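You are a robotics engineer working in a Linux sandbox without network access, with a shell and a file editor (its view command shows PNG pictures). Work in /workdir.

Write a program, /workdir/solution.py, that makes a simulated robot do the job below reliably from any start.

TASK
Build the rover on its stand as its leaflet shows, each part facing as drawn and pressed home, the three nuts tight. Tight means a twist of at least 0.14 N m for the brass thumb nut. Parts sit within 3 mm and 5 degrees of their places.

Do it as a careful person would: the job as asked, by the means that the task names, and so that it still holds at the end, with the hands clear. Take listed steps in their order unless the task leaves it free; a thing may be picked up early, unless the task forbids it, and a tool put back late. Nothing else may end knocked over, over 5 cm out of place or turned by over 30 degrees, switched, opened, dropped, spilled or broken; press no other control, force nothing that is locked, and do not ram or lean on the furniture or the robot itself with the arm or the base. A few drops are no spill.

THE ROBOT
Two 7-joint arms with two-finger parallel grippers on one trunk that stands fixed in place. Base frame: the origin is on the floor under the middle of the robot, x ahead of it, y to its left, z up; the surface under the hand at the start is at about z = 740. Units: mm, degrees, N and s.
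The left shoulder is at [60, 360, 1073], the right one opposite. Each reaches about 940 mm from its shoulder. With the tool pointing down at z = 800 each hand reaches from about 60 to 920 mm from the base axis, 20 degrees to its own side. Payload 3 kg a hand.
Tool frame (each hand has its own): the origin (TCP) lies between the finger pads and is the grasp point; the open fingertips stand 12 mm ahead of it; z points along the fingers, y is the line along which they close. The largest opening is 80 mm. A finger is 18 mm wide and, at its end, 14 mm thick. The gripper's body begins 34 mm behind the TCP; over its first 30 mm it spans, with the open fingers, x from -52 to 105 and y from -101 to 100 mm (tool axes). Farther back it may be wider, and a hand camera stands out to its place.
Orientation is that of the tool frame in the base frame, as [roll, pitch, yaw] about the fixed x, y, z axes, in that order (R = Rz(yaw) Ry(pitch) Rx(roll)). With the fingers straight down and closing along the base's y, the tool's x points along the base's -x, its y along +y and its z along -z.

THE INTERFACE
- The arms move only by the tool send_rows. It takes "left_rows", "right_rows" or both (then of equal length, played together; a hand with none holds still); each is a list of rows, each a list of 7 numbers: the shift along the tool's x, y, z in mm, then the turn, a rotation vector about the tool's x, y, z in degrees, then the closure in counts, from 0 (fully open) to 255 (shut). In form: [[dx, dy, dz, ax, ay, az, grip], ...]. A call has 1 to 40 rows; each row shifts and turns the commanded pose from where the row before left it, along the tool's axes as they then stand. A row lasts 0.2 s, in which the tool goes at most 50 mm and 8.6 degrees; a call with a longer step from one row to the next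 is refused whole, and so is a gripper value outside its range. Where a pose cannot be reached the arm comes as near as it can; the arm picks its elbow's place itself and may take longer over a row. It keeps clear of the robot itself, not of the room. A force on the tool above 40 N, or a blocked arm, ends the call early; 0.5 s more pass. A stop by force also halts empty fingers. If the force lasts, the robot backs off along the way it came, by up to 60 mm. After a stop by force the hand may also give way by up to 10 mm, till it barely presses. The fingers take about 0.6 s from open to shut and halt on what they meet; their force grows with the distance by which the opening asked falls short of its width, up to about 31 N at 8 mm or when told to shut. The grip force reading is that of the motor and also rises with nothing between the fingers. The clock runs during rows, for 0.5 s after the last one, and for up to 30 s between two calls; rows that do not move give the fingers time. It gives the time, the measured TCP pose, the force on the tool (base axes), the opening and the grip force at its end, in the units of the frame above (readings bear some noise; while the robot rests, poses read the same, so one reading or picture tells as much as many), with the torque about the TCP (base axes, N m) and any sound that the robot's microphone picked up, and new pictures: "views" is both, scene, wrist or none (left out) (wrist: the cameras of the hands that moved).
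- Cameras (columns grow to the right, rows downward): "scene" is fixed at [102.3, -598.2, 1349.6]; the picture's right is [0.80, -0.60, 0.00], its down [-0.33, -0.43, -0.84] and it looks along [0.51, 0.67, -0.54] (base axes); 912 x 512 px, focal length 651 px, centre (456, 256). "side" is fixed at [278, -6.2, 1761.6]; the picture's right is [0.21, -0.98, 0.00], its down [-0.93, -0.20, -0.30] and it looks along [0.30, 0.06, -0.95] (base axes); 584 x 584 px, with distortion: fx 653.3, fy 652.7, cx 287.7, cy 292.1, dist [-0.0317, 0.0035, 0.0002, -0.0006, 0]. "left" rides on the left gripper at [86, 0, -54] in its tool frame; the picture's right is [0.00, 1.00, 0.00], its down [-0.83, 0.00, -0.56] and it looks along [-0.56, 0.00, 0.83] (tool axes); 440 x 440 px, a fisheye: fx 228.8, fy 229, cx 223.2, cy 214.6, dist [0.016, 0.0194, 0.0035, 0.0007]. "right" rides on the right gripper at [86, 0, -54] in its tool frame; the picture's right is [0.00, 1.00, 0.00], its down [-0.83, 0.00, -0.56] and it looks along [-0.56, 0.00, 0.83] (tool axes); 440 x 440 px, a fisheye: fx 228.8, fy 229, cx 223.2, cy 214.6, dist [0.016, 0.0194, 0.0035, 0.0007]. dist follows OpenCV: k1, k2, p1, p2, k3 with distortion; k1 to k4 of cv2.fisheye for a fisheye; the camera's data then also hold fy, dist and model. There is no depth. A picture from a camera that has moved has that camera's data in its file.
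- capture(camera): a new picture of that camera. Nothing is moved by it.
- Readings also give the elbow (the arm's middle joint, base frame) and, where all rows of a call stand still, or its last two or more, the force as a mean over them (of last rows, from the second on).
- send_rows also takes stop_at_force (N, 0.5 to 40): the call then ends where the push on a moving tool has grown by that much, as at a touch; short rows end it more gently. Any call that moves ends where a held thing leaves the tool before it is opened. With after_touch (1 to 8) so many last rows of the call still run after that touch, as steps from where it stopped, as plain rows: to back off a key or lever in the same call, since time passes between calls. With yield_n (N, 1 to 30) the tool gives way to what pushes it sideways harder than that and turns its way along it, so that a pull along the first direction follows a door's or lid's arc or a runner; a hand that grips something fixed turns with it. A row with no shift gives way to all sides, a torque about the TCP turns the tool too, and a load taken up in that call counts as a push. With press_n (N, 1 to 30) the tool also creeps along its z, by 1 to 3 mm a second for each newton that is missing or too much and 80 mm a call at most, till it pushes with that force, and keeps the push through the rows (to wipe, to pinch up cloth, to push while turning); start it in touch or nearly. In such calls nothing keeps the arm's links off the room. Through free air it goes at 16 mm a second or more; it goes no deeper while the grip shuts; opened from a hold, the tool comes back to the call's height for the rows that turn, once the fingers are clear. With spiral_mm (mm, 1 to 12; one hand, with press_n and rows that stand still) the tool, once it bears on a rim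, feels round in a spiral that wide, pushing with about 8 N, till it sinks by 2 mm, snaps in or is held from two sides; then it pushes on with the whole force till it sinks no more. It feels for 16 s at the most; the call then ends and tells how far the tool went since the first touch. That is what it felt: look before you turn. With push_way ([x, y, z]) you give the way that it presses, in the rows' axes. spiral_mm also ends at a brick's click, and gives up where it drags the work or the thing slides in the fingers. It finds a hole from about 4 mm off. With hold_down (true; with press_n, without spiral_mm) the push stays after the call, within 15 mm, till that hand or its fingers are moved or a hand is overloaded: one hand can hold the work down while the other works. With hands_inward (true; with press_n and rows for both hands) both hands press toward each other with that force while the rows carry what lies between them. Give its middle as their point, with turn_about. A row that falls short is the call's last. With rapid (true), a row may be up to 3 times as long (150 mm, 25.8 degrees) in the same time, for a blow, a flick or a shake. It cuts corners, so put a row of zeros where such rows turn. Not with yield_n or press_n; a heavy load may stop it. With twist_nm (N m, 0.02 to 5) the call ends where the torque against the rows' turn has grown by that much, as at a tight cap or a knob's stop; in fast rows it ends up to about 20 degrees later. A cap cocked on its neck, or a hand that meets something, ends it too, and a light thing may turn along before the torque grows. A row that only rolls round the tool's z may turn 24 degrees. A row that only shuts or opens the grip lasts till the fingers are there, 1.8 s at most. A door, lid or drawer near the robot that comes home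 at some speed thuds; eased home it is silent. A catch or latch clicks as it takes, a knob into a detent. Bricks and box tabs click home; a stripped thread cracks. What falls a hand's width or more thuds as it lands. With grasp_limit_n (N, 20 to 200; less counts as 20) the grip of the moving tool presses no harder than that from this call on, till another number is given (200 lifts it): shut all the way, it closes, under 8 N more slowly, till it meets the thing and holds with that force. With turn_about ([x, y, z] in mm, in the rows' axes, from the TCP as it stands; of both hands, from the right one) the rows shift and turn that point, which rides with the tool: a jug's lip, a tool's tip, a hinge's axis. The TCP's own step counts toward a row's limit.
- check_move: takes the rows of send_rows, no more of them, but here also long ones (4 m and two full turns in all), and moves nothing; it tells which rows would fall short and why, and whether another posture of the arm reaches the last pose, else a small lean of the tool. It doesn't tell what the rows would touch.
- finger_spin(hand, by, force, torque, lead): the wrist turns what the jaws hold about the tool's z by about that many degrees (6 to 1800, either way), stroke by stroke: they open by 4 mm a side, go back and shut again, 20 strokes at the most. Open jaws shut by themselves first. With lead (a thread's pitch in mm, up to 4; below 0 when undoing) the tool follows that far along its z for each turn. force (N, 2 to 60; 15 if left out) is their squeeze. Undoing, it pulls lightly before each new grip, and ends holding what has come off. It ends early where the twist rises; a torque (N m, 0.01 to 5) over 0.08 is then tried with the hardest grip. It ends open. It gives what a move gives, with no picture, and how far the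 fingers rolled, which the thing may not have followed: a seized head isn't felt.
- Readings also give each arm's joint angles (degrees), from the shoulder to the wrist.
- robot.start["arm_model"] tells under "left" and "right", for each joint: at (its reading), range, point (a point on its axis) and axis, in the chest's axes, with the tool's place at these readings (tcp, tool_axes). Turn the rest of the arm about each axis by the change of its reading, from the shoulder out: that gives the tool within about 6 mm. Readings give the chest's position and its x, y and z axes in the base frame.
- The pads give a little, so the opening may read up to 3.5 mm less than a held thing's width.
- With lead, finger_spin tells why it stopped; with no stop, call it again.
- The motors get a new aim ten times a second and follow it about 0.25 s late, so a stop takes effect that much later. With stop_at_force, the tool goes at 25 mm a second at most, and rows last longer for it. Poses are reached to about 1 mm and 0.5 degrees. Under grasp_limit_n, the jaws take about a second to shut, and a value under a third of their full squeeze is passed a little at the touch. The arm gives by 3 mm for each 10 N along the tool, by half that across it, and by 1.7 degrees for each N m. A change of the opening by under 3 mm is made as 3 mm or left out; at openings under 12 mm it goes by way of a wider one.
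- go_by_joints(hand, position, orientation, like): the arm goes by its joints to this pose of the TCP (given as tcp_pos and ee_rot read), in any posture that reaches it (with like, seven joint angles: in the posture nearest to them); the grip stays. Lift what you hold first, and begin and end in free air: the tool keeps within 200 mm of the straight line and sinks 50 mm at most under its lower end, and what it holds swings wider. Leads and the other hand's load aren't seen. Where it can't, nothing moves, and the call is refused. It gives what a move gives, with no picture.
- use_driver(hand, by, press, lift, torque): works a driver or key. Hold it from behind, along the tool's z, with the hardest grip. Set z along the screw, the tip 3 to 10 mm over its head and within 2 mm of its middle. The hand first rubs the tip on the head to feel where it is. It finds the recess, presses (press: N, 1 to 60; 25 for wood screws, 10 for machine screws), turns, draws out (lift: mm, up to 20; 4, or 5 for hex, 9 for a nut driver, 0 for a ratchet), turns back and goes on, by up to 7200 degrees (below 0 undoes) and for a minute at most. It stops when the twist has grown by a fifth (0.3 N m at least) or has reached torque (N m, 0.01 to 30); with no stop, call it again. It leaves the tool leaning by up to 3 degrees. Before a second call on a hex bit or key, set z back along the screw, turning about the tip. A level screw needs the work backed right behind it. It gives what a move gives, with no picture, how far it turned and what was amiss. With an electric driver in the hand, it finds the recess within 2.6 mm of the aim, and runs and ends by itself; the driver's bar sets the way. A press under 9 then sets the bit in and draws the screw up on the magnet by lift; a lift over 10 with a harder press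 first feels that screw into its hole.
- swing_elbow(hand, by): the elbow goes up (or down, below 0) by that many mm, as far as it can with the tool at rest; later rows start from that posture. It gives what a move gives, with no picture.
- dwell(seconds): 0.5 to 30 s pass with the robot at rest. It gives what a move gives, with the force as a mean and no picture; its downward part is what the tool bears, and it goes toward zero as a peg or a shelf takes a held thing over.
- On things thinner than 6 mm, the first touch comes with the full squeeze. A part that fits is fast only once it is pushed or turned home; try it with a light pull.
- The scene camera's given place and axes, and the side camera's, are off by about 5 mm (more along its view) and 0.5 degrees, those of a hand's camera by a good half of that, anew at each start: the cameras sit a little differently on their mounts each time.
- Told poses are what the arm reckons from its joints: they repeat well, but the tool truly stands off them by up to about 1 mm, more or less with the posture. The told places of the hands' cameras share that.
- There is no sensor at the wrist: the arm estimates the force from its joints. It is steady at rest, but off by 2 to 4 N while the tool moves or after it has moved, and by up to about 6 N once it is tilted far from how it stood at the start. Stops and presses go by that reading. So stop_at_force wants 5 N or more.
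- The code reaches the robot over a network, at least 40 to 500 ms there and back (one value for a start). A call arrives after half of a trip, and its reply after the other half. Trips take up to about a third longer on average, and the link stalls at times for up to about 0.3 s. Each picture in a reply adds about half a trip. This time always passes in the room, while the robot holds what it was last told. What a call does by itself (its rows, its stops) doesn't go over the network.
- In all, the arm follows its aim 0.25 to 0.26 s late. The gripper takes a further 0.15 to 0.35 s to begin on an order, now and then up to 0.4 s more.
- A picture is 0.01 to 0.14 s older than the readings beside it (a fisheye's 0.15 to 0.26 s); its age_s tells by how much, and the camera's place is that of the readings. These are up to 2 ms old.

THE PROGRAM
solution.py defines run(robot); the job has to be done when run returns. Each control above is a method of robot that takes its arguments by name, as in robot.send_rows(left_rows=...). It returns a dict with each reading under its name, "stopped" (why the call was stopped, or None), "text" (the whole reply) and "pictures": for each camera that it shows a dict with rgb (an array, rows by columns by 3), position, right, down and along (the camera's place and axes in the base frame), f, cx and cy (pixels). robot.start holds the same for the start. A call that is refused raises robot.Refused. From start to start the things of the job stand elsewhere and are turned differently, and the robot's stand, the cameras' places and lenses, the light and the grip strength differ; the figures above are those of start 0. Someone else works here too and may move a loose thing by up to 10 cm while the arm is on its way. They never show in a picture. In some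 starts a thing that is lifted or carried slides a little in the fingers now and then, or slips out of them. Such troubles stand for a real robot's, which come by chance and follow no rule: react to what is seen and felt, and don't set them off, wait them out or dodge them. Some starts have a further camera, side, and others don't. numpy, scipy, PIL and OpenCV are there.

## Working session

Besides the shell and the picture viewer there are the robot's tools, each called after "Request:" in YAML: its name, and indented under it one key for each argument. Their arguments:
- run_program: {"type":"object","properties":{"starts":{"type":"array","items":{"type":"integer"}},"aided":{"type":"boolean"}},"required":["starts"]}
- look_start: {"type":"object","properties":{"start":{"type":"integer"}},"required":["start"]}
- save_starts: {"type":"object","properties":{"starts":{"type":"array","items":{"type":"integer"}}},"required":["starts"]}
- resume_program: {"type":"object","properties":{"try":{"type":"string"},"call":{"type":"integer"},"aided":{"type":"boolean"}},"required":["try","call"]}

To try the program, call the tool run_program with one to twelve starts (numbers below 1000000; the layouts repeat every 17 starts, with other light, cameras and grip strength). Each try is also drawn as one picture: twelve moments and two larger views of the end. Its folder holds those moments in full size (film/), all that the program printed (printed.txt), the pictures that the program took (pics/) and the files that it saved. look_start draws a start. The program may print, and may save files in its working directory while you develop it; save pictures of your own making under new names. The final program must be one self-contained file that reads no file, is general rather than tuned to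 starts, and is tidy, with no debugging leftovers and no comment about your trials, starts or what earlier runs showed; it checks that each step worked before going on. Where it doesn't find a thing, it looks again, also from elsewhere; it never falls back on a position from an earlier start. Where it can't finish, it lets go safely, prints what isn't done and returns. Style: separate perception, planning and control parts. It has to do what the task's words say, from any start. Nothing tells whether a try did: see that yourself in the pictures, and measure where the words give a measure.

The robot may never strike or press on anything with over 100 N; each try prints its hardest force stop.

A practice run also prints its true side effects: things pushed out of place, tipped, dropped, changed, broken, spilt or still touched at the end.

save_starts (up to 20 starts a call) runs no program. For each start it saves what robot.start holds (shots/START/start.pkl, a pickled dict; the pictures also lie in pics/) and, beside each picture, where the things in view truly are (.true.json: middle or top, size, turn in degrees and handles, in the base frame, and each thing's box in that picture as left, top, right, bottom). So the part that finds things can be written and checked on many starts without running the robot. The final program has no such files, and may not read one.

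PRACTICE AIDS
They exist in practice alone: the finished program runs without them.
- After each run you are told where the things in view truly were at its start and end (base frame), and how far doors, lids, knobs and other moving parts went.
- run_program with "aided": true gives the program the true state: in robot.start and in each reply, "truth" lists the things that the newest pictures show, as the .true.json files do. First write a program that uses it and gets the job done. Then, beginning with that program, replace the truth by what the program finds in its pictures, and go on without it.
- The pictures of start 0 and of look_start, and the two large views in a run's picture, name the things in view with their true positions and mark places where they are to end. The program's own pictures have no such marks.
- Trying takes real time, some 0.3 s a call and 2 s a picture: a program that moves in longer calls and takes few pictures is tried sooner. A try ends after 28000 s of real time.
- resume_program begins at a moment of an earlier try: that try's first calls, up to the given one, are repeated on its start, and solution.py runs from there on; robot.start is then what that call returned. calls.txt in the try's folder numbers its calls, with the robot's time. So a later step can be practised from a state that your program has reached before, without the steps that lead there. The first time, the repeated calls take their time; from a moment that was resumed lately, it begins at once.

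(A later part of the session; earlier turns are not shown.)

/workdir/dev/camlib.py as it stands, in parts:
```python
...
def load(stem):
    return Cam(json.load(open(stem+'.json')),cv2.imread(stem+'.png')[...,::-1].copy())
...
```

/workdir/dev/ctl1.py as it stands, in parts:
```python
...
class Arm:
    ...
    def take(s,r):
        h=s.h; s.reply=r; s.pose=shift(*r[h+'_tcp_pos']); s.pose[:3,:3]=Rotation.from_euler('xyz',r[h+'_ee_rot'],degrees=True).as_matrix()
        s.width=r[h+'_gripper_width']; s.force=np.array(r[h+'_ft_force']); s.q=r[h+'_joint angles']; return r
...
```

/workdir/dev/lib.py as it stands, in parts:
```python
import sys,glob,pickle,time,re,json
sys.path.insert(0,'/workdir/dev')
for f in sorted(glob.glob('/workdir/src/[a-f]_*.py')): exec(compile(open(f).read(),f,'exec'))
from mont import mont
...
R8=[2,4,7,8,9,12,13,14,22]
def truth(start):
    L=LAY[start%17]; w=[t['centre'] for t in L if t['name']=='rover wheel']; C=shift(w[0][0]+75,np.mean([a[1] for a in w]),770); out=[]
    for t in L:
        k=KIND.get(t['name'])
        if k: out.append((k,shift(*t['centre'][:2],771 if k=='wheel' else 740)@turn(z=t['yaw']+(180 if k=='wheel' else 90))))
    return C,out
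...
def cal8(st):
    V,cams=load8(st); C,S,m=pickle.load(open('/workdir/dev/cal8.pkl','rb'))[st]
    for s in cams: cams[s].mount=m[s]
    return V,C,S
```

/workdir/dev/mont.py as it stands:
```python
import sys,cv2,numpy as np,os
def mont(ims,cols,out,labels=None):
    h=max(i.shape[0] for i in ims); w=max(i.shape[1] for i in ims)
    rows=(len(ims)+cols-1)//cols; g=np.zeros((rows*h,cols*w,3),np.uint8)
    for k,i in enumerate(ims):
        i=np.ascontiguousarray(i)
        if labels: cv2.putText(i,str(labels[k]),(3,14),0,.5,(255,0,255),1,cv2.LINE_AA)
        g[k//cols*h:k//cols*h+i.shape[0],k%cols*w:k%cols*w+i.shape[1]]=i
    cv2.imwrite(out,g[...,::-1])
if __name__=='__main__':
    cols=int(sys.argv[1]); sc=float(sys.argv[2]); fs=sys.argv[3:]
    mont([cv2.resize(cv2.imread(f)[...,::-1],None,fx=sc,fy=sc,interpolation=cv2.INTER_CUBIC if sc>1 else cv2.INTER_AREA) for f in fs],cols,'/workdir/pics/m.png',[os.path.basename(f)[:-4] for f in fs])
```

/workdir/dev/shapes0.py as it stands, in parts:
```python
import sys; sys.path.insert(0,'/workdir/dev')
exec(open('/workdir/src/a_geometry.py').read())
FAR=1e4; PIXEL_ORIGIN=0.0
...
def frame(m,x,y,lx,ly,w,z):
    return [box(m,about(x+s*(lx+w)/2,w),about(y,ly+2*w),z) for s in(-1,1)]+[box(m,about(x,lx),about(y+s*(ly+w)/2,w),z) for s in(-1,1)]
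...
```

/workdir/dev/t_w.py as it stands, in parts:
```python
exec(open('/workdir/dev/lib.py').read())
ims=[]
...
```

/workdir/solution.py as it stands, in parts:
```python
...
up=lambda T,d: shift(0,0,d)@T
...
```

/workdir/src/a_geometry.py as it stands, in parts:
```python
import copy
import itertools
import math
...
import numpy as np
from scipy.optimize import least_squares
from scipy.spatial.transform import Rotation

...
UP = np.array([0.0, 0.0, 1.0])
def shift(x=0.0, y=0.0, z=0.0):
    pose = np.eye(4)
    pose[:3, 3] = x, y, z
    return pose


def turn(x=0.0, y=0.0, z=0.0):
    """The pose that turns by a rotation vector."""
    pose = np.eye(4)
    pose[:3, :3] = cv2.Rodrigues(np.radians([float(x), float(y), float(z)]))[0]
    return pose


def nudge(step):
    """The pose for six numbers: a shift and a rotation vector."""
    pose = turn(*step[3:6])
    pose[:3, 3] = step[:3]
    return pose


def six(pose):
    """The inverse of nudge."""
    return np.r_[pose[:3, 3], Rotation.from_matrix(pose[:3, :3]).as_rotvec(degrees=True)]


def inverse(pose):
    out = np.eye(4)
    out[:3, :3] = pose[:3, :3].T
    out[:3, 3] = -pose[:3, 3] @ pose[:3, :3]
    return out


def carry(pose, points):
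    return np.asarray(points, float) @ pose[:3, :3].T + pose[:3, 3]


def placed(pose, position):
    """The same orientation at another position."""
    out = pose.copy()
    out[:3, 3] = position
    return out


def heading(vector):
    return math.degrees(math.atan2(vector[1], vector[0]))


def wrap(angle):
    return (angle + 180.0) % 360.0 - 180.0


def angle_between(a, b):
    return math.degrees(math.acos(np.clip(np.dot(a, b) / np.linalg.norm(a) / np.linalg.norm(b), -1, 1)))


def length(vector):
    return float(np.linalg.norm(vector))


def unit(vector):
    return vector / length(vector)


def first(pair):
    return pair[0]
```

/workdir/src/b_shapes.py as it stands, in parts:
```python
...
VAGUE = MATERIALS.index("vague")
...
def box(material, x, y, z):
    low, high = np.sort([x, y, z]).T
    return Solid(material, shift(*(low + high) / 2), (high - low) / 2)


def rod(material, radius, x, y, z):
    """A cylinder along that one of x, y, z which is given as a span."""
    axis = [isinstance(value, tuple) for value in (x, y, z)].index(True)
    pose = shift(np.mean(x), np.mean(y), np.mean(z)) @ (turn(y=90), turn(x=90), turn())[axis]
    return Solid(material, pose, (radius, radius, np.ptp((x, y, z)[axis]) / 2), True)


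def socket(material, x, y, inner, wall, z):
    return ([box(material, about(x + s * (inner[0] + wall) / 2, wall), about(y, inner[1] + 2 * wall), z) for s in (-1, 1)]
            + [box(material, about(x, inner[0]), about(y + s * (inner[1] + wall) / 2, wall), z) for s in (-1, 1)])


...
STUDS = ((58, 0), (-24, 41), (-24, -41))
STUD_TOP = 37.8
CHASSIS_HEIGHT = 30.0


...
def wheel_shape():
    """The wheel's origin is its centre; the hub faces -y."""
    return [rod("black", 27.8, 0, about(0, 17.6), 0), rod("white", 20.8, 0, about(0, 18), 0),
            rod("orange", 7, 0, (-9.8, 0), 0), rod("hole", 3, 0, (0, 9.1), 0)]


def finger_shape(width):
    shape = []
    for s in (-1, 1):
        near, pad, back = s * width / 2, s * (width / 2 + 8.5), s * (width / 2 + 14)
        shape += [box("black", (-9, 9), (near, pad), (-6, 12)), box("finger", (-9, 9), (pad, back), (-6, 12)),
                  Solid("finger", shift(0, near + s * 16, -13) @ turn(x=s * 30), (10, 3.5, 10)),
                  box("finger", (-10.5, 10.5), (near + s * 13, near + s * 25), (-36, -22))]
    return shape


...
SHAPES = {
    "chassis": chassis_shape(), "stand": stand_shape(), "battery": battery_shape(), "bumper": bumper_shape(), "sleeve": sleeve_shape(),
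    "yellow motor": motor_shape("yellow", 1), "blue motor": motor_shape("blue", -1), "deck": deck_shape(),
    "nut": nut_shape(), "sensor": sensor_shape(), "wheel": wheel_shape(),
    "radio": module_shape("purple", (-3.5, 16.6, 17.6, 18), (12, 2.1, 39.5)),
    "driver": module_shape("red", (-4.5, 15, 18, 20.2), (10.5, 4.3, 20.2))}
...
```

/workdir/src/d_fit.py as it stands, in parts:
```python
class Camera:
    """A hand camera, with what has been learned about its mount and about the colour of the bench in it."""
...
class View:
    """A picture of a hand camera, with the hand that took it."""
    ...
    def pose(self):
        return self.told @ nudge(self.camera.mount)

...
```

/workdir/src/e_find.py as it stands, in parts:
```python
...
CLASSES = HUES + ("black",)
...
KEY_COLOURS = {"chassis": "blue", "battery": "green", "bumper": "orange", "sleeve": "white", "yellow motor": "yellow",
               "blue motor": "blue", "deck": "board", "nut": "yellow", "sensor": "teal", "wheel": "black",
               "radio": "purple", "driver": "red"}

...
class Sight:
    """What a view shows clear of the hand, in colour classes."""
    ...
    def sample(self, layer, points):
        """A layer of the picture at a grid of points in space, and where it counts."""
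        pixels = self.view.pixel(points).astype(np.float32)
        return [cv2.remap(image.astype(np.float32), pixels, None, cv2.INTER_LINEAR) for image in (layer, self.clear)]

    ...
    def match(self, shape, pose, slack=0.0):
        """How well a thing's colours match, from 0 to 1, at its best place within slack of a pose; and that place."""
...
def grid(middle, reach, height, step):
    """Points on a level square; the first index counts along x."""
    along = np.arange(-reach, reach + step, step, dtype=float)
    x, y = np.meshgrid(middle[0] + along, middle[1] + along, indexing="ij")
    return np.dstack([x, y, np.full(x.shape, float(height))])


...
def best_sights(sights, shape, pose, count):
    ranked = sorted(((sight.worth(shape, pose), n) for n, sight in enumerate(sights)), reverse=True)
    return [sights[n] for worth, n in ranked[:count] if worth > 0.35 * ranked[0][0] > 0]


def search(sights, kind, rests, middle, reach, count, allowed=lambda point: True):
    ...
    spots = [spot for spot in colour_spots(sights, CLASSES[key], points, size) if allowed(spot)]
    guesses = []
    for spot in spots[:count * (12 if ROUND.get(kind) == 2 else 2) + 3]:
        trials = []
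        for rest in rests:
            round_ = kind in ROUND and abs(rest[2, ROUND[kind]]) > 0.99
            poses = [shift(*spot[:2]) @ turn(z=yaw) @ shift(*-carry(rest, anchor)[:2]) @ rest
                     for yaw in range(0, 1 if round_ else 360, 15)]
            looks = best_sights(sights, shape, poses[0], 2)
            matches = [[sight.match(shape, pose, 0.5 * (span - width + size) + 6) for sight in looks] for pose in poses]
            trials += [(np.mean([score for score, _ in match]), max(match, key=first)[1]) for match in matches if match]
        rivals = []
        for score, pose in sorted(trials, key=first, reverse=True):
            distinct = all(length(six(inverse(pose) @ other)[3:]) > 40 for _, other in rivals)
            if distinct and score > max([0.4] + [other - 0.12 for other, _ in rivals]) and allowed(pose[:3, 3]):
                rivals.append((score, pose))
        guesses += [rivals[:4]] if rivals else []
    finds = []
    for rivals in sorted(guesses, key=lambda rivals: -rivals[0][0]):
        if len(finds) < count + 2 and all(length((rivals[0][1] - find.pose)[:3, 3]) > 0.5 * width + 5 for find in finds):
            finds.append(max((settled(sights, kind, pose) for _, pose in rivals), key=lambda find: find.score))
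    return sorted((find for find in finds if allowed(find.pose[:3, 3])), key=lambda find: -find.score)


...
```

```bash
cd /workdir; git init -q . 2>/dev/null; printf 'runs\nshots\npics\nstart0\n__pycache__\n*.pkl\n' > .gitignore; git add -A >/dev/null 2>&1; git commit -qm wip 2>/dev/null; 
python3 - <<'E'
s=open('src/b_shapes.py').read()
s=s.replace('rod("hole", 3, 0, (0, 9.1), 0)]','rod("hole", 1.2, 0, (0, 9.1), 0)]')
s=s.replace('''def finger_shape(width):''','''def cradle_shape():
    """The cradle has the frame of the wheel that stands in it."""
    return [box("plate", (-36, 36), (-14, 14), (-31, -28))] + [
        box("plate", (s * 15, s * 24), (-14, 14), (-28, -21)) for s in (-1, 1)]


def finger_shape(width):''')
s=s.replace('''"wheel": wheel_shape(),
''','''"wheel": wheel_shape(), "cradle": cradle_shape(),
    "cradled wheel": wheel_shape() + cradle_shape(),
''')
s=s.replace("CHASSIS_HEIGHT = 30.0\n","BENCH_TOP = 740.0\nCHASSIS_HEIGHT = 30.0\nCRADLE_HEIGHT = 31.0\n")
s+='''

def surface(shape, spacing):
    """Points all over a shape."""
    clouds = []
    for solid in shape:
        if solid.material != VAGUE:
            axes = [np.linspace(-1, 1, int(2 * half / spacing) + 2) for half in solid.half]
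            points = np.vstack([np.stack(np.meshgrid(*axes[:k], (-1, 1), *axes[k + 1:]), -1).reshape(-1, 3) for k in range(3)])
            if solid.round:
                points[:, :2] *= (np.abs(points[:, :2]).max(1) / (np.hypot(points[:, 0], points[:, 1]) + 1e-9))[:, None]
            clouds.append(carry(solid.pose, points * solid.half))
    return np.vstack(clouds).astype(np.float32)


@functools.lru_cache(maxsize=None)
def cloud(kind, spacing):
    return surface(SHAPES[kind], spacing)


class Step:
    """One part of the leaflet: its seat in the chassis's frame, and the way that it goes in.

    It can first touch at the distance entry from its seat; nearer than inside it has found its socket."""

    def __init__(self, name, kind, seat, entry, inside, snaps=False, way=(0, 0, -1)):
        self.name, self.kind, self.seat, self.entry, self.inside = name, kind, seat, entry, inside
        self.snaps, self.way = snaps, np.array(way, float)


STUD_NAMES = "rear", "left", "right"
STEPS = [
    Step("front battery", "battery", shift(-40, 0, 2.1), 11, 5.5, True),
    Step("rear battery", "battery", shift(-8, 0, 2.1), 11, 5.5, True),
    Step("bumper", "bumper", shift(-68.5, 0, 0.3), 6.5, 3.8, True),
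    Step("yellow motor", "yellow motor", shift(44, 38, 0), 5.5, 3.2, True),
    Step("blue motor", "blue motor", shift(44, -38, 0), 5.5, 3.2, True),
    *(Step(name + " sleeve", "sleeve", shift(*stud), STUD_TOP, 1.5) for name, stud in zip(STUD_NAMES, STUDS)),
    Step("deck", "deck", shift(16, 0, 28), 10, 2.2),
    *(Step(name + " nut", "nut", shift(*stud, 30.2), 8, 8) for name, stud in zip(STUD_NAMES, STUDS)),
    Step("sensor", "sensor", shift(-29.4, 0, 30.6), 6.5, 3.8, True),
    Step("driver module", "driver", shift(28, 33, 30.6), 6.5, 3.8, True),
    Step("radio module", "radio", shift(28, -33, 30.6), 6.5, 3.8, True),
    Step("left wheel", "wheel", shift(64, 62, 11.5) @ turn(z=180), 12, 6, True, (0, -1, 0)),
    Step("right wheel", "wheel", shift(64, -62, 11.5), 12, 6, True, (0, 1, 0))]

# Where the fingers may hold each part: the middle of the pinch, the yaw of the tool, the width between the fingers,
# and how far the fingertips may reach past the middle, best first.
PINCHES = {
    "battery": [((0, 0, 7), 90, 14, (3.5, 2.3, 1.2))],
    "bumper": [((1.5, 0, 12.3), 0, 55.6, (5, 3))],
    "yellow motor": [((2, 0, 14), 0, 19, (6, 3.5))],
    "blue motor": [((2, 0, 14), 0, 19, (6, 3.5))],
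    "sleeve": [((0, 0, 20), 0, 14.2, (6, 3))],
    "deck": [((-3.8, 0, 14), 90, 20, (5.5, 3.5)), ((-3.8, 0, 14), 0, 20, (4, 2))],
    "nut": [((0, 0, 10.4), 0, 21.6, (2.8, 1.5, 0))],
    "sensor": [((0.3, 0, 19), 90, 13.4, (5.5, 3)), ((5.7, 0, 23), 0, 43.4, (4, 2))],
    "driver": [((0, 0, 8.7), 90, 33.7, (4.5, 2.5)), ((3.5, 0, 8.7), 0, 21.8, (4.5, 2.5))],
    "radio": [((0, 0, 8.7), 90, 33.7, (4.5, 2.5)), ((3.5, 0, 8.7), 0, 21.8, (4.5, 2.5))],
    "wheel": [((0, -2, 0), 90, 55.6, (6.5, 4)), ((0, -5, 0), 90, 55.6, (5, 2.5))]}
'''
open('src/b_shapes.py','w').write(s)
s=open('src/a_geometry.py').read()
s=s.replace("import copy\n","import functools\n").replace("from scipy.optimize import least_squares\n","")
s=s.replace('''def heading(vector):''','''def moved(pose, vector):
    return placed(pose, pose[:3, 3] + vector)


def raised(pose, height):
    return moved(pose, height * UP)


def spun(pose, point, angle):
    """A pose turned about the upright line through a point."""
    return shift(*point) @ turn(z=angle) @ shift(*-np.asarray(point)) @ pose


def apart(a, b):
    """The distance and the angle between two poses."""
    way = six(inverse(a) @ b)
    return length(way[:3]), length(way[3:])


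def heading(vector):''')
open('src/a_geometry.py','w').write(s)

s=open('src/e_find.py').read()
s=s.replace('''"wheel": "black",
               "radio"''','''"wheel": "black",
               "cradled wheel": "black", "radio"''')
s=s.replace('''            trials += [(np.mean([score for score, _ in match]), max(match, key=first)[1]) for match in matches if match]''','''            matches = [sorted(match, key=first)[len(match) // 3:] for match in matches if match]
            trials += [(np.mean([score for score, _ in match]), match[-1][1]) for match in matches]''').replace("looks = best_sights(sights, shape, poses[0], 2)","looks = best_sights(sights, shape, poses[0], 3)")
s=s.replace("length(six(inverse(pose) @ other)[3:]) > 40","apart(pose, other)[1] > 40").replace("length((rivals[0][1] - find.pose)[:3, 3])","apart(rivals[0][1], find.pose)[0]")
s+='''

class Bench:
    """What the sights show of the bench around the stand: the leaflets that lean on it, and where it isn't bare."""

    REACH, STEP, LEAFLET_SLOPE = 520, 2, 2.3

    def __init__(self, sights, middle):
        self.middle = np.round(middle[:2])
        points = grid(self.middle, self.REACH, BENCH_TOP, self.STEP)
        self.covered = self._share(sights, points + 7 * UP, lambda classes: classes.sum(2) > 60)[1]
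        white, hull = self._share(sights, points, lambda classes: classes[..., CLASSES.index("white")] > 100)
        behind = points[..., 0] > middle[0] + 110
        paper = cv2.morphologyEx((behind & hull & (white > 0.6)).astype(np.uint8), cv2.MORPH_OPEN, np.ones((3, 25), np.uint8))
        paper = cv2.dilate(paper, np.ones((1, 9), np.uint8))
        foot = np.where(paper.any(0), paper.argmax(0), len(paper))
        foot = minimum_filter1d(maximum_filter1d(minimum_filter1d(foot, 41), 41), 3)
        run = (np.arange(len(paper))[:, None] - foot + 1.5) * self.STEP
        self.leaflets = np.clip(self.LEAFLET_SLOPE * run, 0, 320).astype(np.float32)

    @staticmethod
    def _share(sights, points, test):
        """The share of the sights in which each point passes a test, and whether it does in nearly all of them."""
        total, weight = 0.0, 0.0
        for sight in sights:
            values, clear = sight.sample(test(sight.classes), points)
            total, weight = total + values * clear, weight + clear
        return total / (weight + 1e-3), total >= 0.85 * weight - 0.2

    def cell(self, point):
        return tuple(np.clip(np.round((point[:2] - self.middle + self.REACH) / self.STEP), 0, len(self.covered) - 1).astype(int))

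    def is_open(self, point):
        return self.leaflets[self.cell(point + (8, 0, 0))] == 0
'''
open('src/e_find.py','w').write(s)
s=open('src/a_geometry.py').read()
s=s.replace("from scipy.spatial.transform","from scipy.ndimage import maximum_filter1d, minimum_filter1d\nfrom scipy.spatial.transform")
open('src/a_geometry.py','w').write(s)
s=open('dev/lib.py').read()
s=s.replace("import sys,glob,pickle,time,re,json","import sys,glob,pickle,time,re,json,copy").replace("[a-f]_*.py","[a-h]_*.py")
open('dev/lib.py','w').write(s)
E
git mv src/f_arm.py src/g_arm.py
cat > dev/t_bench.py <<'E'
exec(open('/workdir/dev/lib.py').read())
ims=[]
for st in R8:
    V,C,S=cal8(st); T=pickle.load(open(f'/workdir/dev/true8_{st}.pkl','rb'))
    SS=[Sight(v) for v in V if not v.label.startswith('close') and v.label!='cal3']
    t=time.time(); B=Bench(SS,C[:3,3]); print(time.time()-t,[k for k,p in T if not B.is_open(p[:3,3])])
    im=np.dstack([B.covered*120,(B.leaflets>0)*(80+B.leaflets/2),B.covered*120]).astype(np.uint8)
    for k,p in T: cv2.circle(im,B.cell(p[:3,3])[::-1],2,(255,255,0),-1)
    ims.append(im[::-1,::-1][60:420])
mont(ims,3,'/workdir/pics/m.png')
E
python3 dev/t_bench.py
```

```text
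0.36861658096313477 []
0.33032965660095215 []
0.32990598678588867 []
0.313037633895874 []
0.32070255279541016 []
0.31270694732666016 []
0.30150485038757324 []
0.3385951519012451 []
0.331876277923584 []bash: git: command not found
```

View /workdir/pics/m.png

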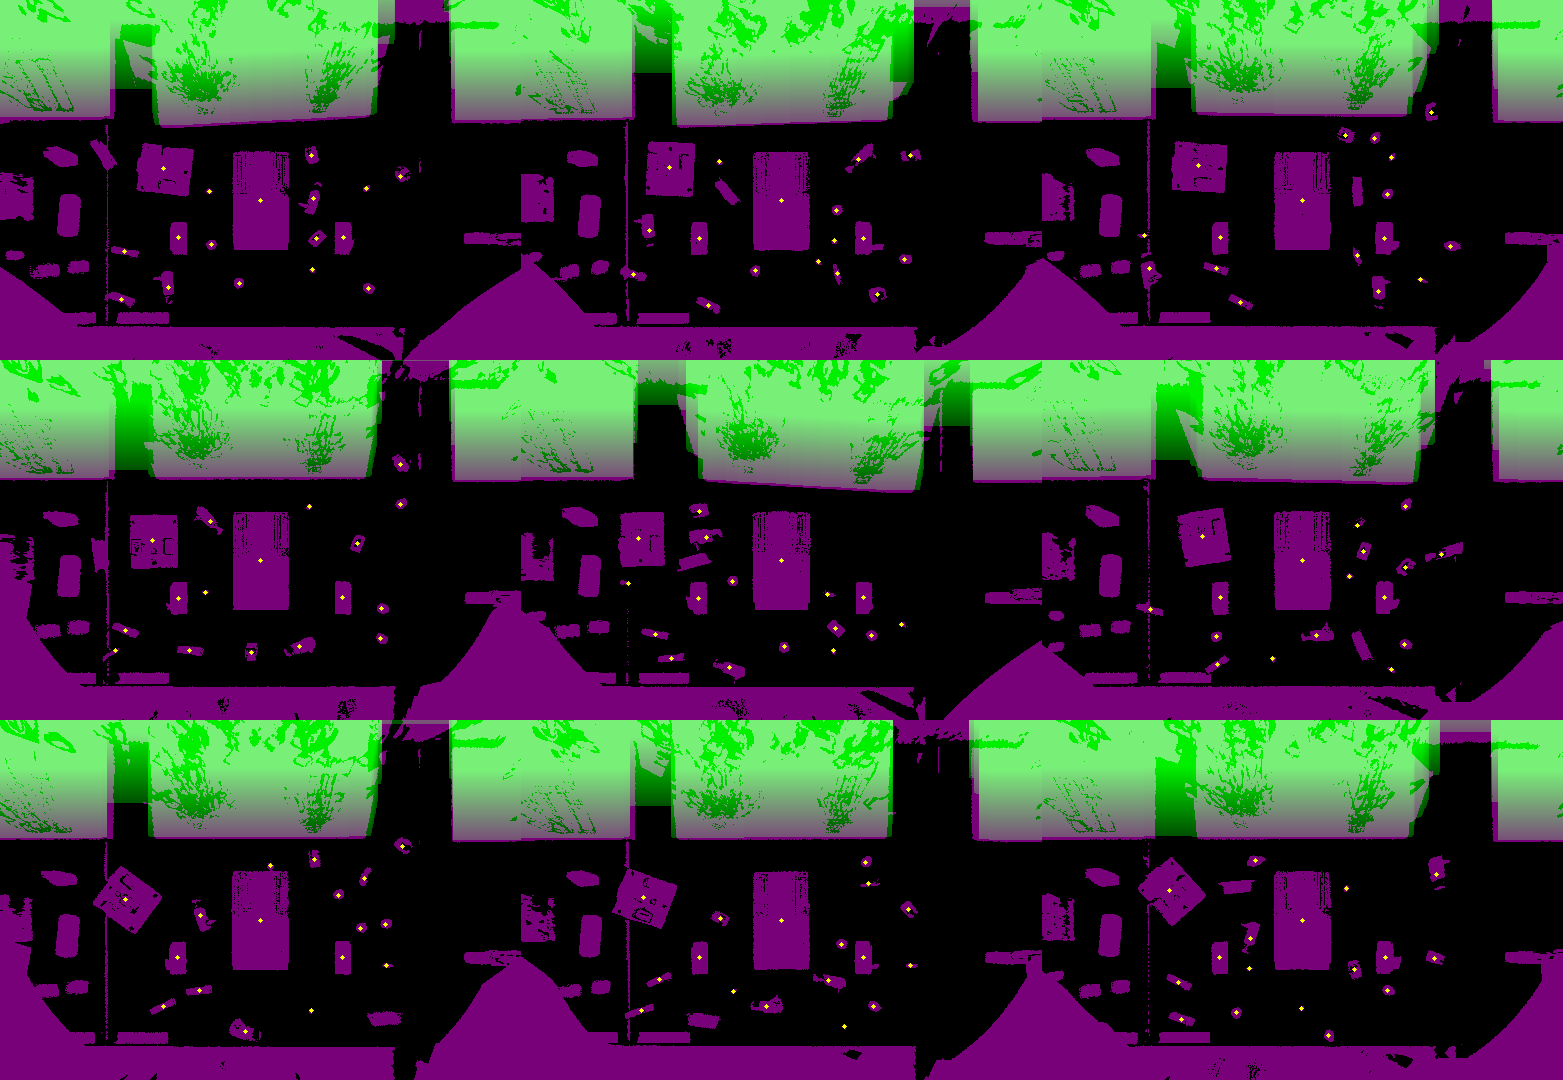

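```bash
cd /workdir; rm -f .gitignore; rm -f src/f_arm.py.bak; mkdir -p old; mv src/f_arm.py old/; sed -i 's/- foot + 1.5) \* self.STEP/- foot + 3) * self.STEP/' src/e_find.py
cat > src/f_plan.py <<'E'
# ----------------------------------------------------------------------------
# Planning: what an arm can reach, where there is room, how to hold a part
# ----------------------------------------------------------------------------


def tool_pose(position, yaw, tilt=0.0):
    """Fingers down, the camera on the side that yaw names; a tilt above 0 points the fingers toward that side."""
    return shift(*position) @ turn(z=yaw) @ turn(x=180) @ turn(y=tilt)


def yaw_and_lean(pose):
    """A tool's orientation as a yaw with the fingers down, followed by a lean about a level axis."""
    axis = np.cross(-UP, pose[:3, 2])
    lean = axis / (length(axis) + 1e-9) * angle_between(-UP, pose[:3, 2])
    return heading((turn(*-lean) @ pose)[:3, 0]), lean


class Linkage:
    """The posture of an arm with its elbow up."""

    UPPER, FORE, CRANK, WRIST, FLANGE = 326.6, 392.8, 12.1, 88.0, 207.0

    def __init__(self, start, side):
        chest = np.array(start["chest axes"]).T
        self.side, self.sense = side, 1 if side == "right" else -1
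        self.shoulder = np.array(start["chest position"]) + chest @ start["arm_model"][side]["point"][0]

    def posture(self, pose):
        """The wrist's distance from the shoulder, its bend, its twist about the forearm, and the last joint's angle."""
        axis = pose[:3, 2]
        flange = pose[:3, 3] - self.FLANGE * axis
        forearm = unit((flange - self.shoulder) * (1, 1, 0)) - 0.3 * UP
        for _ in range(3):
            outward = unit(forearm - (forearm @ axis) * axis)
            span = flange - self.WRIST * outward - self.shoulder
            stretch = length(span)
            dip = math.acos(min(1, (self.FORE ** 2 + stretch ** 2 - self.UPPER ** 2) / (2 * self.FORE * stretch)))
            dip += math.radians(self.CRANK)
            along = span / stretch
            below = unit(along * along[2] - UP)
            forearm = along * math.cos(dip) + below * math.sin(dip)
        twist = angle_between(axis - (axis @ forearm) * forearm, below * math.cos(dip) - along * math.sin(dip))
        roll = self.sense * math.degrees(math.atan2(pose[:3, 1] @ outward, -pose[:3, 0] @ outward))
        return stretch, angle_between(forearm, axis), twist, wrap(roll + 50) - 50

    def strain(self, pose):
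        """0 for an easy pose, more toward the limits, infinite beyond them."""
        stretch, bend, twist, roll = self.posture(pose)
        if not 330 < stretch < 706 or bend < 12 or twist > 70 or not -198 < roll < 95:
            return math.inf
        over = (stretch - 680) / 15, (28 - bend) / 12, (twist - 40) / 25, (abs(roll + 50) - 120) / 25
        return sum(max(0, value) ** 2 for value in over)

    def sweep(self, start, goal, roll):
        """Poses from start to goal that turn the wrist, which stands at roll, the way round that it can go."""
        (yaw, lean), (goal_yaw, goal_lean) = yaw_and_lean(start), yaw_and_lean(goal)
        swing = wrap(heading(goal[:3, 3] - self.shoulder) - heading(start[:3, 3] - self.shoulder))
        expected = swing - self.sense * (self.posture(goal)[3] - roll)
        change = expected + wrap(goal_yaw - yaw - expected)
        count = math.ceil(max(apart(start, goal)[0] / 44, math.hypot(change, length(goal_lean - lean)) / 8.0, 1))
        poses = []
        for share in np.linspace(0, 1, count + 1)[1:]:
            pose = turn(*(lean + share * (goal_lean - lean))) @ tool_pose((0, 0, 0), yaw + share * change)
            poses.append(placed(pose, start[:3, 3] + share * (goal[:3, 3] - start[:3, 3])))
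        return poses

    def vantage(self, point, yaw, tilt, ahead):
        """A pose that has a point some way ahead of the fingers, leaning no more than the reach asks."""
        outward = unit((point - self.shoulder) * (1, 1, 0))
        upright = tool_pose((0, 0, 0), heading(outward) + yaw, tilt) @ shift(-20, 0, -ahead)
        poses = [(lean, shift(*point) @ turn(*np.cross(outward, UP) * lean) @ upright) for lean in range(-12, 37, 6)]
        cost, pose = min(((self.strain(pose) + abs(lean) / 20, pose) for lean, pose in poses), key=first)
        return pose if cost < math.inf else None


HAND_POINTS = np.vstack([surface(HAND[:-1], 7), surface(HAND[-1:], 18)])


@functools.lru_cache(maxsize=64)
def finger_points(width):
    return surface(finger_shape(width), 3)


class Relief:
    """The height of everything on the bench, as it is and widened by some margins."""

    MARGINS = 0, 1.5, 4, 10
    CLUTTER_HEIGHT = 35

    def __init__(self, bench, scene, clutter):
        size = (len(bench.leaflets) * bench.STEP,) * 2
        self.corner = bench.middle - bench.REACH
        heights = BENCH_TOP + cv2.resize(bench.leaflets, size, interpolation=cv2.INTER_NEAREST)
        for kind, pose in scene:
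            points = carry(pose, cloud(kind, 0.7))
            np.maximum.at(heights, self.cells(points, len(heights)), points[:, 2].astype(np.float32))
        discs = [cv2.getStructuringElement(cv2.MORPH_ELLIPSE, (2 * int(margin) + 1,) * 2) for margin in self.MARGINS]
        self.layers = [cv2.dilate(heights, disc) for disc in discs]
        self.clutter = cv2.resize(clutter.astype(np.uint8), size, interpolation=cv2.INTER_NEAREST)

    def cells(self, points, size):
        return tuple(np.clip(points[:, :2] - self.corner + 0.5, 0, size - 1).astype(int).T)

    def room(self, points, above):
        """The widest margin that some points keep, beside things and up to above over them; -1 where they touch."""
        cells = self.cells(points, len(self.clutter))
        for margin, layer in zip(self.MARGINS[::-1], self.layers[::-1]):
            if (points[:, 2] - layer[cells]).min() > min(margin + 0.3, above):
                return margin
        return -1

    def over_clutter(self, points):
        low = points[points[:, 2] < BENCH_TOP + self.CLUTTER_HEIGHT]
        return bool(self.clutter[self.cells(low, len(self.clutter))].any())

    def hand_cost(self, tool):
        points = carry(tool, HAND_POINTS)
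        return {10: 0, 4: 1.0, 1.5: 5.0}.get(self.room(points, 10), math.inf) + self.over_clutter(points)

    def finger_cost(self, tool, width):
        points = carry(tool, finger_points(width))
        return {10: 0, 4: 0.1, 1.5: 0.8, 0: 2.5}.get(self.room(points, 1.2), math.inf) + self.over_clutter(points)

    def free_spots(self, middle):
        """Bare places in front of the stand, the roomiest first."""
        taken = (self.layers[0] > BENCH_TOP + 0.5) | (self.clutter > 0)
        space = cv2.distanceTransform((~taken).astype(np.uint8), cv2.DIST_L2, 3)
        spots = grid(middle + (-20, 0, 0), 200, BENCH_TOP, 10).reshape(-1, 3)
        merit = np.minimum(space[self.cells(spots, len(space))], 65) - 0.06 * np.linalg.norm(spots - middle - (-170, 0, 0), axis=1)
        chosen = []
        for spot in spots[np.argsort(-merit)][:300]:
            if all(length(spot - other) > 60 for other in chosen):
                chosen.append(spot)
        return chosen[:4]


class Grasp:
    """A pose of the tool in a part's frame."""

    def __init__(self, pose, width, cost, tilt):
        self.pose, self.width, self.cost, self.tilt = pose, width, cost, tilt


@functools.lru_cache(maxsize=None)
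def grasps(kind):
    """The ways to hold a part without touching it elsewhere, the plainest first."""
    found = []
    for rank, (middle, yaw, width, bites) in enumerate(PINCHES[kind]):
        flips = (0,) if ROUND.get(kind) == 2 else (0, 180)
        tilts = (0,) if kind == "tyre" else (0, 6, -6, 12, -12, 18, -18, 24, -24, 30, 38, 46)
        for flip, tilt, (depth, bite) in itertools.product(flips, tilts, enumerate(bites)):
            pose = tool_pose(middle, yaw + flip, tilt) @ shift(z=bite - 12)
            x, y, z = np.abs(carry(inverse(pose), cloud(kind, 1.5)) - (0, 0, -100)).T
            under_finger = (x < 10) & (y > width / 2 + 0.8) & (y < width / 2 + 22) & (z < 112.8)
            if not under_finger.any() and not ((x < 30) & (z < 69)).any():
                found.append(Grasp(pose, width, 0.8 * rank + 0.5 * depth + 0.6 * (tilt / 20) ** 2 + abs(tilt) / 100, tilt))
    return sorted(found, key=lambda grasp: grasp.cost)


def lookalikes(kind, pose):
    """The poses in which a part looks the same."""
    if kind not in ROUND:
        return [pose]
    step = 15 if abs(pose[2, ROUND[kind]]) > 0.7 else 6
    return [pose @ turn(*np.eye(3)[ROUND[kind]] * angle) for angle in range(0, 360, step)]


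class Hold:
    """One end of a transfer: the part's pose, the tool's pose and how far the fingers open there."""

    def __init__(self, cost, part=None, tool=None, opening=None):
        self.cost, self.part, self.tool, self.opening = cost, part, tool, opening


class Transfer:
    def __init__(self, cost, side=None, grasp=None, pick=None, place=None):
        self.cost, self.side, self.grasp, self.pick, self.place = cost, side, grasp, pick, place


class Planner:
    LOOK_HEIGHT = 60
    PICK_GAPS = (16, 0), (10, 0.4), (6, 1.2)
    RELEASE_GAPS = (10, 0), (6, 0.1), (2.5, 0.3)

    def __init__(self, linkages, relief):
        self.linkages, self.relief = linkages, relief

    def hold(self, linkage, grasp, parts, gaps, ways=()):
        """The best of some poses of a part for a grasp.  ways gives the further poses that the tool has to take."""
        options = []
        for part in parts:
            tool = part @ grasp.pose
            if tool[2, 2] < -0.55 and abs(tool[2, 1]) < 0.6:
                tools = [tool] + [way @ tool for way in ways]
                strain = max(linkage.strain(pose) for pose in tools + [raised(tools[-1], self.LOOK_HEIGHT)])
                options.append((strain + 6 * tool[2, 1] ** 2 + abs(linkage.posture(tool)[3] + 20) / 600, part, tools))
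        best = Hold(math.inf)
        for cost, part, tools in sorted(options, key=first):
            if cost >= best.cost:
                break
            cost += max(self.relief.hand_cost(tool) for tool in tools)
            for gap, dislike in gaps:
                if cost + dislike < best.cost:
                    total = cost + dislike + max(self.relief.finger_cost(tool, grasp.width + gap) for tool in tools)
                    best = min(best, Hold(total, part, tools[0], grasp.width + gap), key=lambda hold: hold.cost)
        return best

    def transfer(self, kind, start, goals, ways=(), bias=None):
        """The best way to take a part from its start to one of some goals.  bias adds a cost for each arm."""
        best = Transfer(math.inf)
        starts, goals = lookalikes(kind, start), [pose for goal in goals for pose in lookalikes(kind, goal)]
        for grasp, (side, linkage) in itertools.product(grasps(kind), self.linkages.items()):
            cost = grasp.cost + (bias or {}).get(side, 0)
            if cost < best.cost:
                pick = self.hold(linkage, grasp, starts, self.PICK_GAPS)
                if cost + pick.cost < best.cost:
                    place = self.hold(linkage, grasp, goals, self.RELEASE_GAPS, ways)
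                    if cost + pick.cost + place.cost < best.cost:
                        best = Transfer(cost + pick.cost + place.cost, side, grasp, pick, place)
        return best

    def relay(self, kind, start, seat, ways, middle):
        """The first of two transfers that take a part to its seat by way of a free spot."""
        best, total = Transfer(math.inf), math.inf
        yaws = (0,) if ROUND.get(kind) == 2 else range(0, 360, 45)
        for spot in self.relief.free_spots(middle):
            for yaw in yaws:
                stop = shift(*spot) @ turn(z=yaw)
                second = self.transfer(kind, stop, [seat], ways)
                if second.cost < total:
                    leg = self.transfer(kind, start, [stop])
                    if leg.cost + second.cost < total:
                        best, total = leg, leg.cost + second.cost
            if total < math.inf:
                break
        return best, total

    def stroke(self, centre):
        """How to turn the nut that sits at a centre: the arm, the grasp, and the angles between which it goes."""
        best = 0, None
        for grasp, (side, linkage) in itertools.product(grasps("nut"), self.linkages.items()):
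            if best[0] > 290 / (1 + grasp.cost):
                continue
            arc = []
            for angle in range(0, 720, 10):
                tool = shift(*centre) @ turn(z=angle) @ grasp.pose
                free = linkage.strain(tool) < 2.5 and self.relief.hand_cost(tool) <= 1
                free = free and self.relief.finger_cost(tool, grasp.width + 8) < 2
                arc = arc + [angle] if free else []
                if arc and (arc[-1] - arc[0]) / (1 + grasp.cost) > best[0]:
                    best = (arc[-1] - arc[0]) / (1 + grasp.cost), (side, grasp, arc[-1], arc[0])
        return best[1]

    def route(self, linkage, start, goal, roll, points):
        """Poses that lead from start to goal and keep some points of the tool clear of everything."""
        best = math.inf, None
        level = max(start[2, 3], goal[2, 3])
        for back, rise in [(0, None)] + list(itertools.product((0, 80, 170), (0, 35, 75, 130, 190))):
            corners = [start, goal]
            if rise is not None:
                corners = [raised(pose, level + rise - pose[2, 3]) for pose in corners]
                corners[1:1] = [moved(pose, (-back, 0, 0)) for pose in corners if back]
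            middle = len(corners) // 2
            across = corners[:middle] + linkage.sweep(corners[middle - 1], corners[middle], roll) + corners[middle + 1:]
            fine = [a @ nudge(six(inverse(a) @ b) * share) for a, b in zip(across, across[1:])
                    for share in np.linspace(0, 1, 3 + int(apart(a, b)[0] / 15))]
            faults = sum(linkage.strain(pose) == math.inf for pose in across[1:-1])
            faults += 100 * sum(self.relief.room(carry(pose, points) - 8 * UP, 10) < 10 for pose in fine)
            best = min(best, (faults, across + [goal]), key=first)
            if not faults:
                break
        return best[1]
E
sed -i 's/tilts = (0,) if kind == "tyre" else (0, 6/tilts = (0, 6/' src/f_plan.py
cat > src/g_arm.py <<'E'
# ----------------------------------------------------------------------------
# Control: one arm
# ----------------------------------------------------------------------------


class Arm:
    """One arm with its hand and camera.  aim is the pose that the rows sent so far add up to."""

    def __init__(self, robot, side):
        self.robot, self.side = robot, side
        self.linkage = Linkage(robot.start, side)
        self.camera = Camera(robot.start["pictures"][side])
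        self.snapped = False
        self._read(robot.start)
        self.aim, self.grip = self.pose.copy(), 255 * max(0.0, 1 - self.width / 79)

    def _read(self, reply):
        self.reply = reply
        self.pose = shift(*reply[self.side + "_tcp_pos"])
        self.pose[:3, :3] = Rotation.from_euler("xyz", reply[self.side + "_ee_rot"], degrees=True).as_matrix()
        self.width = reply[self.side + "_gripper_width"]
        self.force = np.array(reply[self.side + "_ft_force"], float)
        self.torque = np.array(reply[self.side + "_torque"], float)
        self.joints = reply[self.side + "_joint angles"]
        self.snapped |= "snap" in reply["text"].partition("heard")[2]
        return reply

    def call(self, control, **options):
        """One of the robot's own controls, after which the aim is where the tool stands."""
        reply = self._read(getattr(self.robot, control)(hand=self.side, **options))
        self.aim = self.pose.copy()
        return reply

    def _rows(self, poses, step):
        """Rows of tenths of a mm or degree, each with the aim that it leads to."""
        rows, aim, last = [], self.aim, self.aim
        for pose in poses:
            way = six(inverse(last) @ pose)
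            count = math.ceil(max(length(way[:3]) / step, length(way[3:]) / 8.3) - 0.004)
            for share in range(1, count + 1):
                row = np.round(six(inverse(aim) @ last @ nudge(way * share / count)), 1)
                aim = aim @ nudge(row)
                rows.append((row, aim))
            last = pose if count else last
        return rows

    def _send(self, rows, rest, **options):
        rows = rows + [(np.zeros(6), rows[-1][1] if rows else self.aim)] * rest
        for start in range(0, len(rows), 40):
            batch = rows[start:start + 40]
            numbers = [[float(value) for value in row] + [round(self.grip)] for row, _ in batch]
            reply = self._read(self.robot.send_rows(**{self.side + "_rows": numbers}, **options))
            distance, angle = apart(batch[-1][1], self.pose)
            short = bool(reply["stopped"]) or distance > 6 or angle > 4
            log_call(self, len(batch), options, distance, angle)  #dev
            self.aim = self.pose.copy() if short or "press_n" in options else batch[-1][1]
            if short:
                return False
        return True

    def move(self, *poses, step=45.0, rest=0, **options):
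        """Go through the poses and stand still for some rows.  Tells whether the last pose was reached."""
        return self._send(self._rows(poses, step), rest, **options)

    def roll(self, angle, rest=0, **options):
        """Turn about the tool's own z, which may go faster than other turns."""
        count = math.ceil(abs(angle) / 23.5)
        row = np.array([0, 0, 0, 0, 0, round(angle / count, 1)])
        return self._send([(row, self.aim @ nudge(row * (n + 1))) for n in range(count)], rest, **options)

    def settle(self, goal, within=0.3, tries=2):
        """Go to a pose in free air, then take out what the joints' friction leaves."""
        reached = self.move(goal, step=20, rest=2)
        for _ in range(tries):
            if not reached or max(apart(self.pose, goal)) < within:
                break
            reached = self.move(self.aim @ inverse(self.pose) @ goal, rest=2)
        return reached

    def feel(self, vector, force=7, step=3):
        """Shift slowly till something is touched.  Tells whether the way was free."""
        return self.move(moved(self.aim, vector), step=step, stop_at_force=force)

    def press(self, way, force, rest, **options):
        push_way = [float(value) for value in way @ self.pose[:3, :3]]
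        self.move(rest=rest, press_n=force, push_way=push_way, **options)

    def set_jaws(self, width):
        """The opening for the rows to come."""
        self.grip = float(np.clip(255 * (1 - width / 80), 0, 255))

    def jaws(self, width, rest=1):
        self.set_jaws(width)
        return self.move(rest=rest)

    def view(self):
        reply = self.robot.capture(camera=self.side)
        return View(self.camera, reply["pictures"][self.side], self.pose, self.width)
E
cat > dev/t_plan.py <<'E'
exec(open('/workdir/dev/lib.py').read())
start=pickle.load(open('/workdir/shots/2/start.pkl','rb')); LK={s:Linkage(start,s) for s in('left','right')}
def ways_of(step,C):
    seat=C@step.seat
    if step.kind=='nut': return [spun(np.eye(4),seat[:3,3],a) for a in(-25,-50)]
    if step.kind=='wheel': return [shift(*-C[:3,:3]@step.way*16)]
    return []
class FB:
    REACH,STEP=520,2
    def __init__(s,C):
        s.middle=np.round(C[:2,3]); g=grid(s.middle,520,740,2)-C[:3,3]; s.leaflets=np.clip(2.3*(g[...,0]-150),0,320).astype(np.float32)*((abs(g[...,1])<200)|(g[...,1]>290)); s.covered=g[...,0]<-252
for st in [int(a) for a in sys.argv[1:]]:
    C,T=truth(st); T=[t for t in T]; B=FB(C); T.append(('bumper',shift(C[0,3]-190,C[1,3]+60,740)@turn(z=st*50)))
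    if st in R8:
        V,C,S=cal8(st); B=Bench([Sight(v) for v in V if not v.label.startswith('close') and v.label!='cal3'],C[:3,3])
    fixed=[('chassis',C),('stand',C)]+[('cradle',p) for k,p in T if k=='wheel']; print('start',st,C[:2,3])
    clutter=np.zeros_like(B.covered); clutter[:134]=True
    for step in STEPS:
        t=time.time(); seat=C@step.seat; best=None
        for i,(k,p) in enumerate(T):
            if k==step.kind:
                P=Planner(LK,Relief(B,fixed+T[:i]+T[i+1:],clutter)); tr=P.transfer(k,p,[seat],ways_of(step,C))
                if best is None or tr.cost<best[0].cost: best=tr,i,P
        tr,i,P=best; k,p=T.pop(i); msg=''
        if tr.cost>4:
            leg,total=P.relay(k,p,seat,ways_of(step,C),C[:3,3]); msg=f'RELAY {total:.1f} leg {leg.cost:.1f}'
        if k=='nut':
            s=P.stroke(seat[:3,3]); msg+=f' stroke {s and (s[0],s[1].tilt,round(s[1].cost,1),s[2]-s[3])}'
        fixed.append((k,seat))
        if tr.cost==math.inf: print('  ',step.name,'INF',p[:2,3].round(),msg,f'[{time.time()-t:.1f}s]')
        elif tr.cost>1.5 or msg or time.time()-t>2: print('  ',step.name,f'{tr.cost:.1f} {tr.side} g={tr.grasp.cost:.1f} tilt={tr.grasp.tilt} pick={tr.pick.cost:.1f} place={tr.place.cost:.1f} gap={tr.place.opening-tr.grasp.width:.1f}',np.round(LK[tr.side].posture(tr.place.tool)),msg,f'[{time.time()-t:.1f}s]')
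E
python3 dev/t_plan.py 0 2 9
```

```text
start 0 [681.  30.]
   rear battery 2.0 left g=0.1 tilt=6 pick=0.7 place=1.2 gap=2.5 [624.  47.   7. -56.]  [0.4s]
   yellow motor 5.1 left g=1.6 tilt=24 pick=1.0 place=2.4 gap=10.0 [ 585.   15.   37. -130.] RELAY 3.8 leg 2.7 [0.5s]
   rear nut 0.1 left g=0.0 tilt=0 pick=0.0 place=0.1 gap=10.0 [669.  54.   0.  41.]  stroke ('left', 0, 0.0, 280) [0.7s]
   left nut 0.1 right g=0.0 tilt=0 pick=0.0 place=0.1 gap=10.0 [650.  51.   0.  21.]  stroke ('left', 0, 0.0, 280) [0.2s]
   right nut 0.1 right g=0.0 tilt=0 pick=0.1 place=0.0 gap=10.0 [605.  44.   0. -15.]  stroke ('left', 0, 0.0, 280) [0.1s]
   radio module INF [574. -77.] RELAY 18.2 leg 16.7 [0.8s]
   left wheel 1.8 left g=1.5 tilt=-18 pick=0.2 place=0.2 gap=10.0 [635.  42.  26. -90.]  [1.5s]
   right wheel 2.2 right g=0.6 tilt=-6 pick=0.1 place=1.4 gap=10.0 [686.  59.   9. -71.]  [0.8s]
start 2 [780.09 -19.41]
   front battery 2.3 left g=1.0 tilt=0 pick=0.1 place=1.2 gap=10.0 [695.  58.   0. -61.]  [1.1s]
   rear battery 3.5 left g=1.1 tilt=-6 pick=0.2 place=2.2 gap=2.5 [695.  49.   3. -65.]  [0.6s]
   yellow motor INF [607. 165.] RELAY 3.5 leg 0.1 [0.4s]
   blue motor INF [ 784. -126.] RELAY 2.8 leg 1.1 [0.5s]
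   rear sleeve 2.7 right g=1.6 tilt=30 pick=0.0 place=1.0 gap=2.5 [ 690.   27.   27. -135.]  [1.2s]
   deck INF [844. 175.] RELAY 4.8 leg 3.4 [0.4s]
   rear nut 4.8 right g=2.1 tilt=-24 pick=0.3 place=2.4 gap=2.5 [693.  35.  16. -33.] RELAY 5.1 leg 0.1 stroke ('right', -24, 2.1, 30) [4.0s]
   left nut 0.3 left g=0.0 tilt=0 pick=0.0 place=0.3 gap=10.0 [688.  59.   0. -19.]  stroke ('left', 0, 0.0, 280) [0.4s]
   right nut 1.4 right g=1.0 tilt=0 pick=0.4 place=0.0 gap=10.0 [671.  55.   0. -22.]  stroke ('right', 0, 0.0, 290) [0.4s]
   driver module INF [ 870. -122.] RELAY inf leg inf [3.1s]
   radio module INF [ 704. -132.] RELAY 12.1 leg 7.2 [0.9s]
   left wheel 5.4 left g=2.9 tilt=30 pick=0.3 place=2.2 gap=10.0 [683.  26.  51.  67.] RELAY inf leg inf [26.5s]
   right wheel 5.4 right g=2.9 tilt=30 pick=0.2 place=2.2 gap=10.0 [694.  42.  40.  76.] RELAY inf leg inf [26.5s]
start 9 [781.04  30.27]
   rear battery 1.9 left g=0.5 tilt=0 pick=0.2 place=1.3 gap=2.5 [683.  48.   3. -63.]  [0.4s]
   yellow motor INF [828. 180.] RELAY inf leg inf [1.1s]
   blue motor 5.3 left g=1.6 tilt=24 pick=0.2 place=3.5 gap=10.0 [ 702.   36.   18. -141.] RELAY 5.0 leg 0.7 [0.4s]
   rear sleeve 2.5 left g=1.6 tilt=30 pick=0.0 place=0.8 gap=2.5 [ 686.   26.   27. -136.]  [1.1s]
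   deck INF [825. 315.] RELAY 2.6 leg 1.1 [0.3s]
   rear nut 5.0 left g=2.1 tilt=-24 pick=1.2 place=1.7 gap=6.0 [690.  34.  17.  36.] RELAY 4.1 leg 0.1 stroke ('left', -18, 1.7, 30) [3.5s]
   left nut 0.0 left g=0.0 tilt=0 pick=0.0 place=0.0 gap=10.0 [668.  54.   0. -22.]  stroke ('left', 0, 0.0, 290) [0.5s]
   right nut 5.9 left g=0.3 tilt=-12 pick=5.1 place=0.4 gap=10.0 [664.  40.   6. -21.] RELAY 6.1 leg 5.7 stroke ('right', 0, 0.0, 280) [1.0s]
   sensor 10.8 left g=0.8 tilt=12 pick=7.9 place=2.0 gap=10.0 [700.  69.  11. -57.] RELAY 5.3 leg 5.1 [0.5s]
   driver module INF [879. 193.] RELAY 10.3 leg 4.1 [1.5s]
   radio module INF [644. -78.] RELAY 11.9 leg 1.4 [0.7s]
   left wheel 4.8 left g=2.9 tilt=30 pick=0.2 place=1.6 gap=10.0 [681.  34.  47.  68.] RELAY inf leg inf [27.4s]
   right wheel 6.5 right g=2.9 tilt=30 pick=0.3 place=3.3 gap=10.0 [687.  26.  50.  69.] RELAY inf leg inf [27.2s]
```

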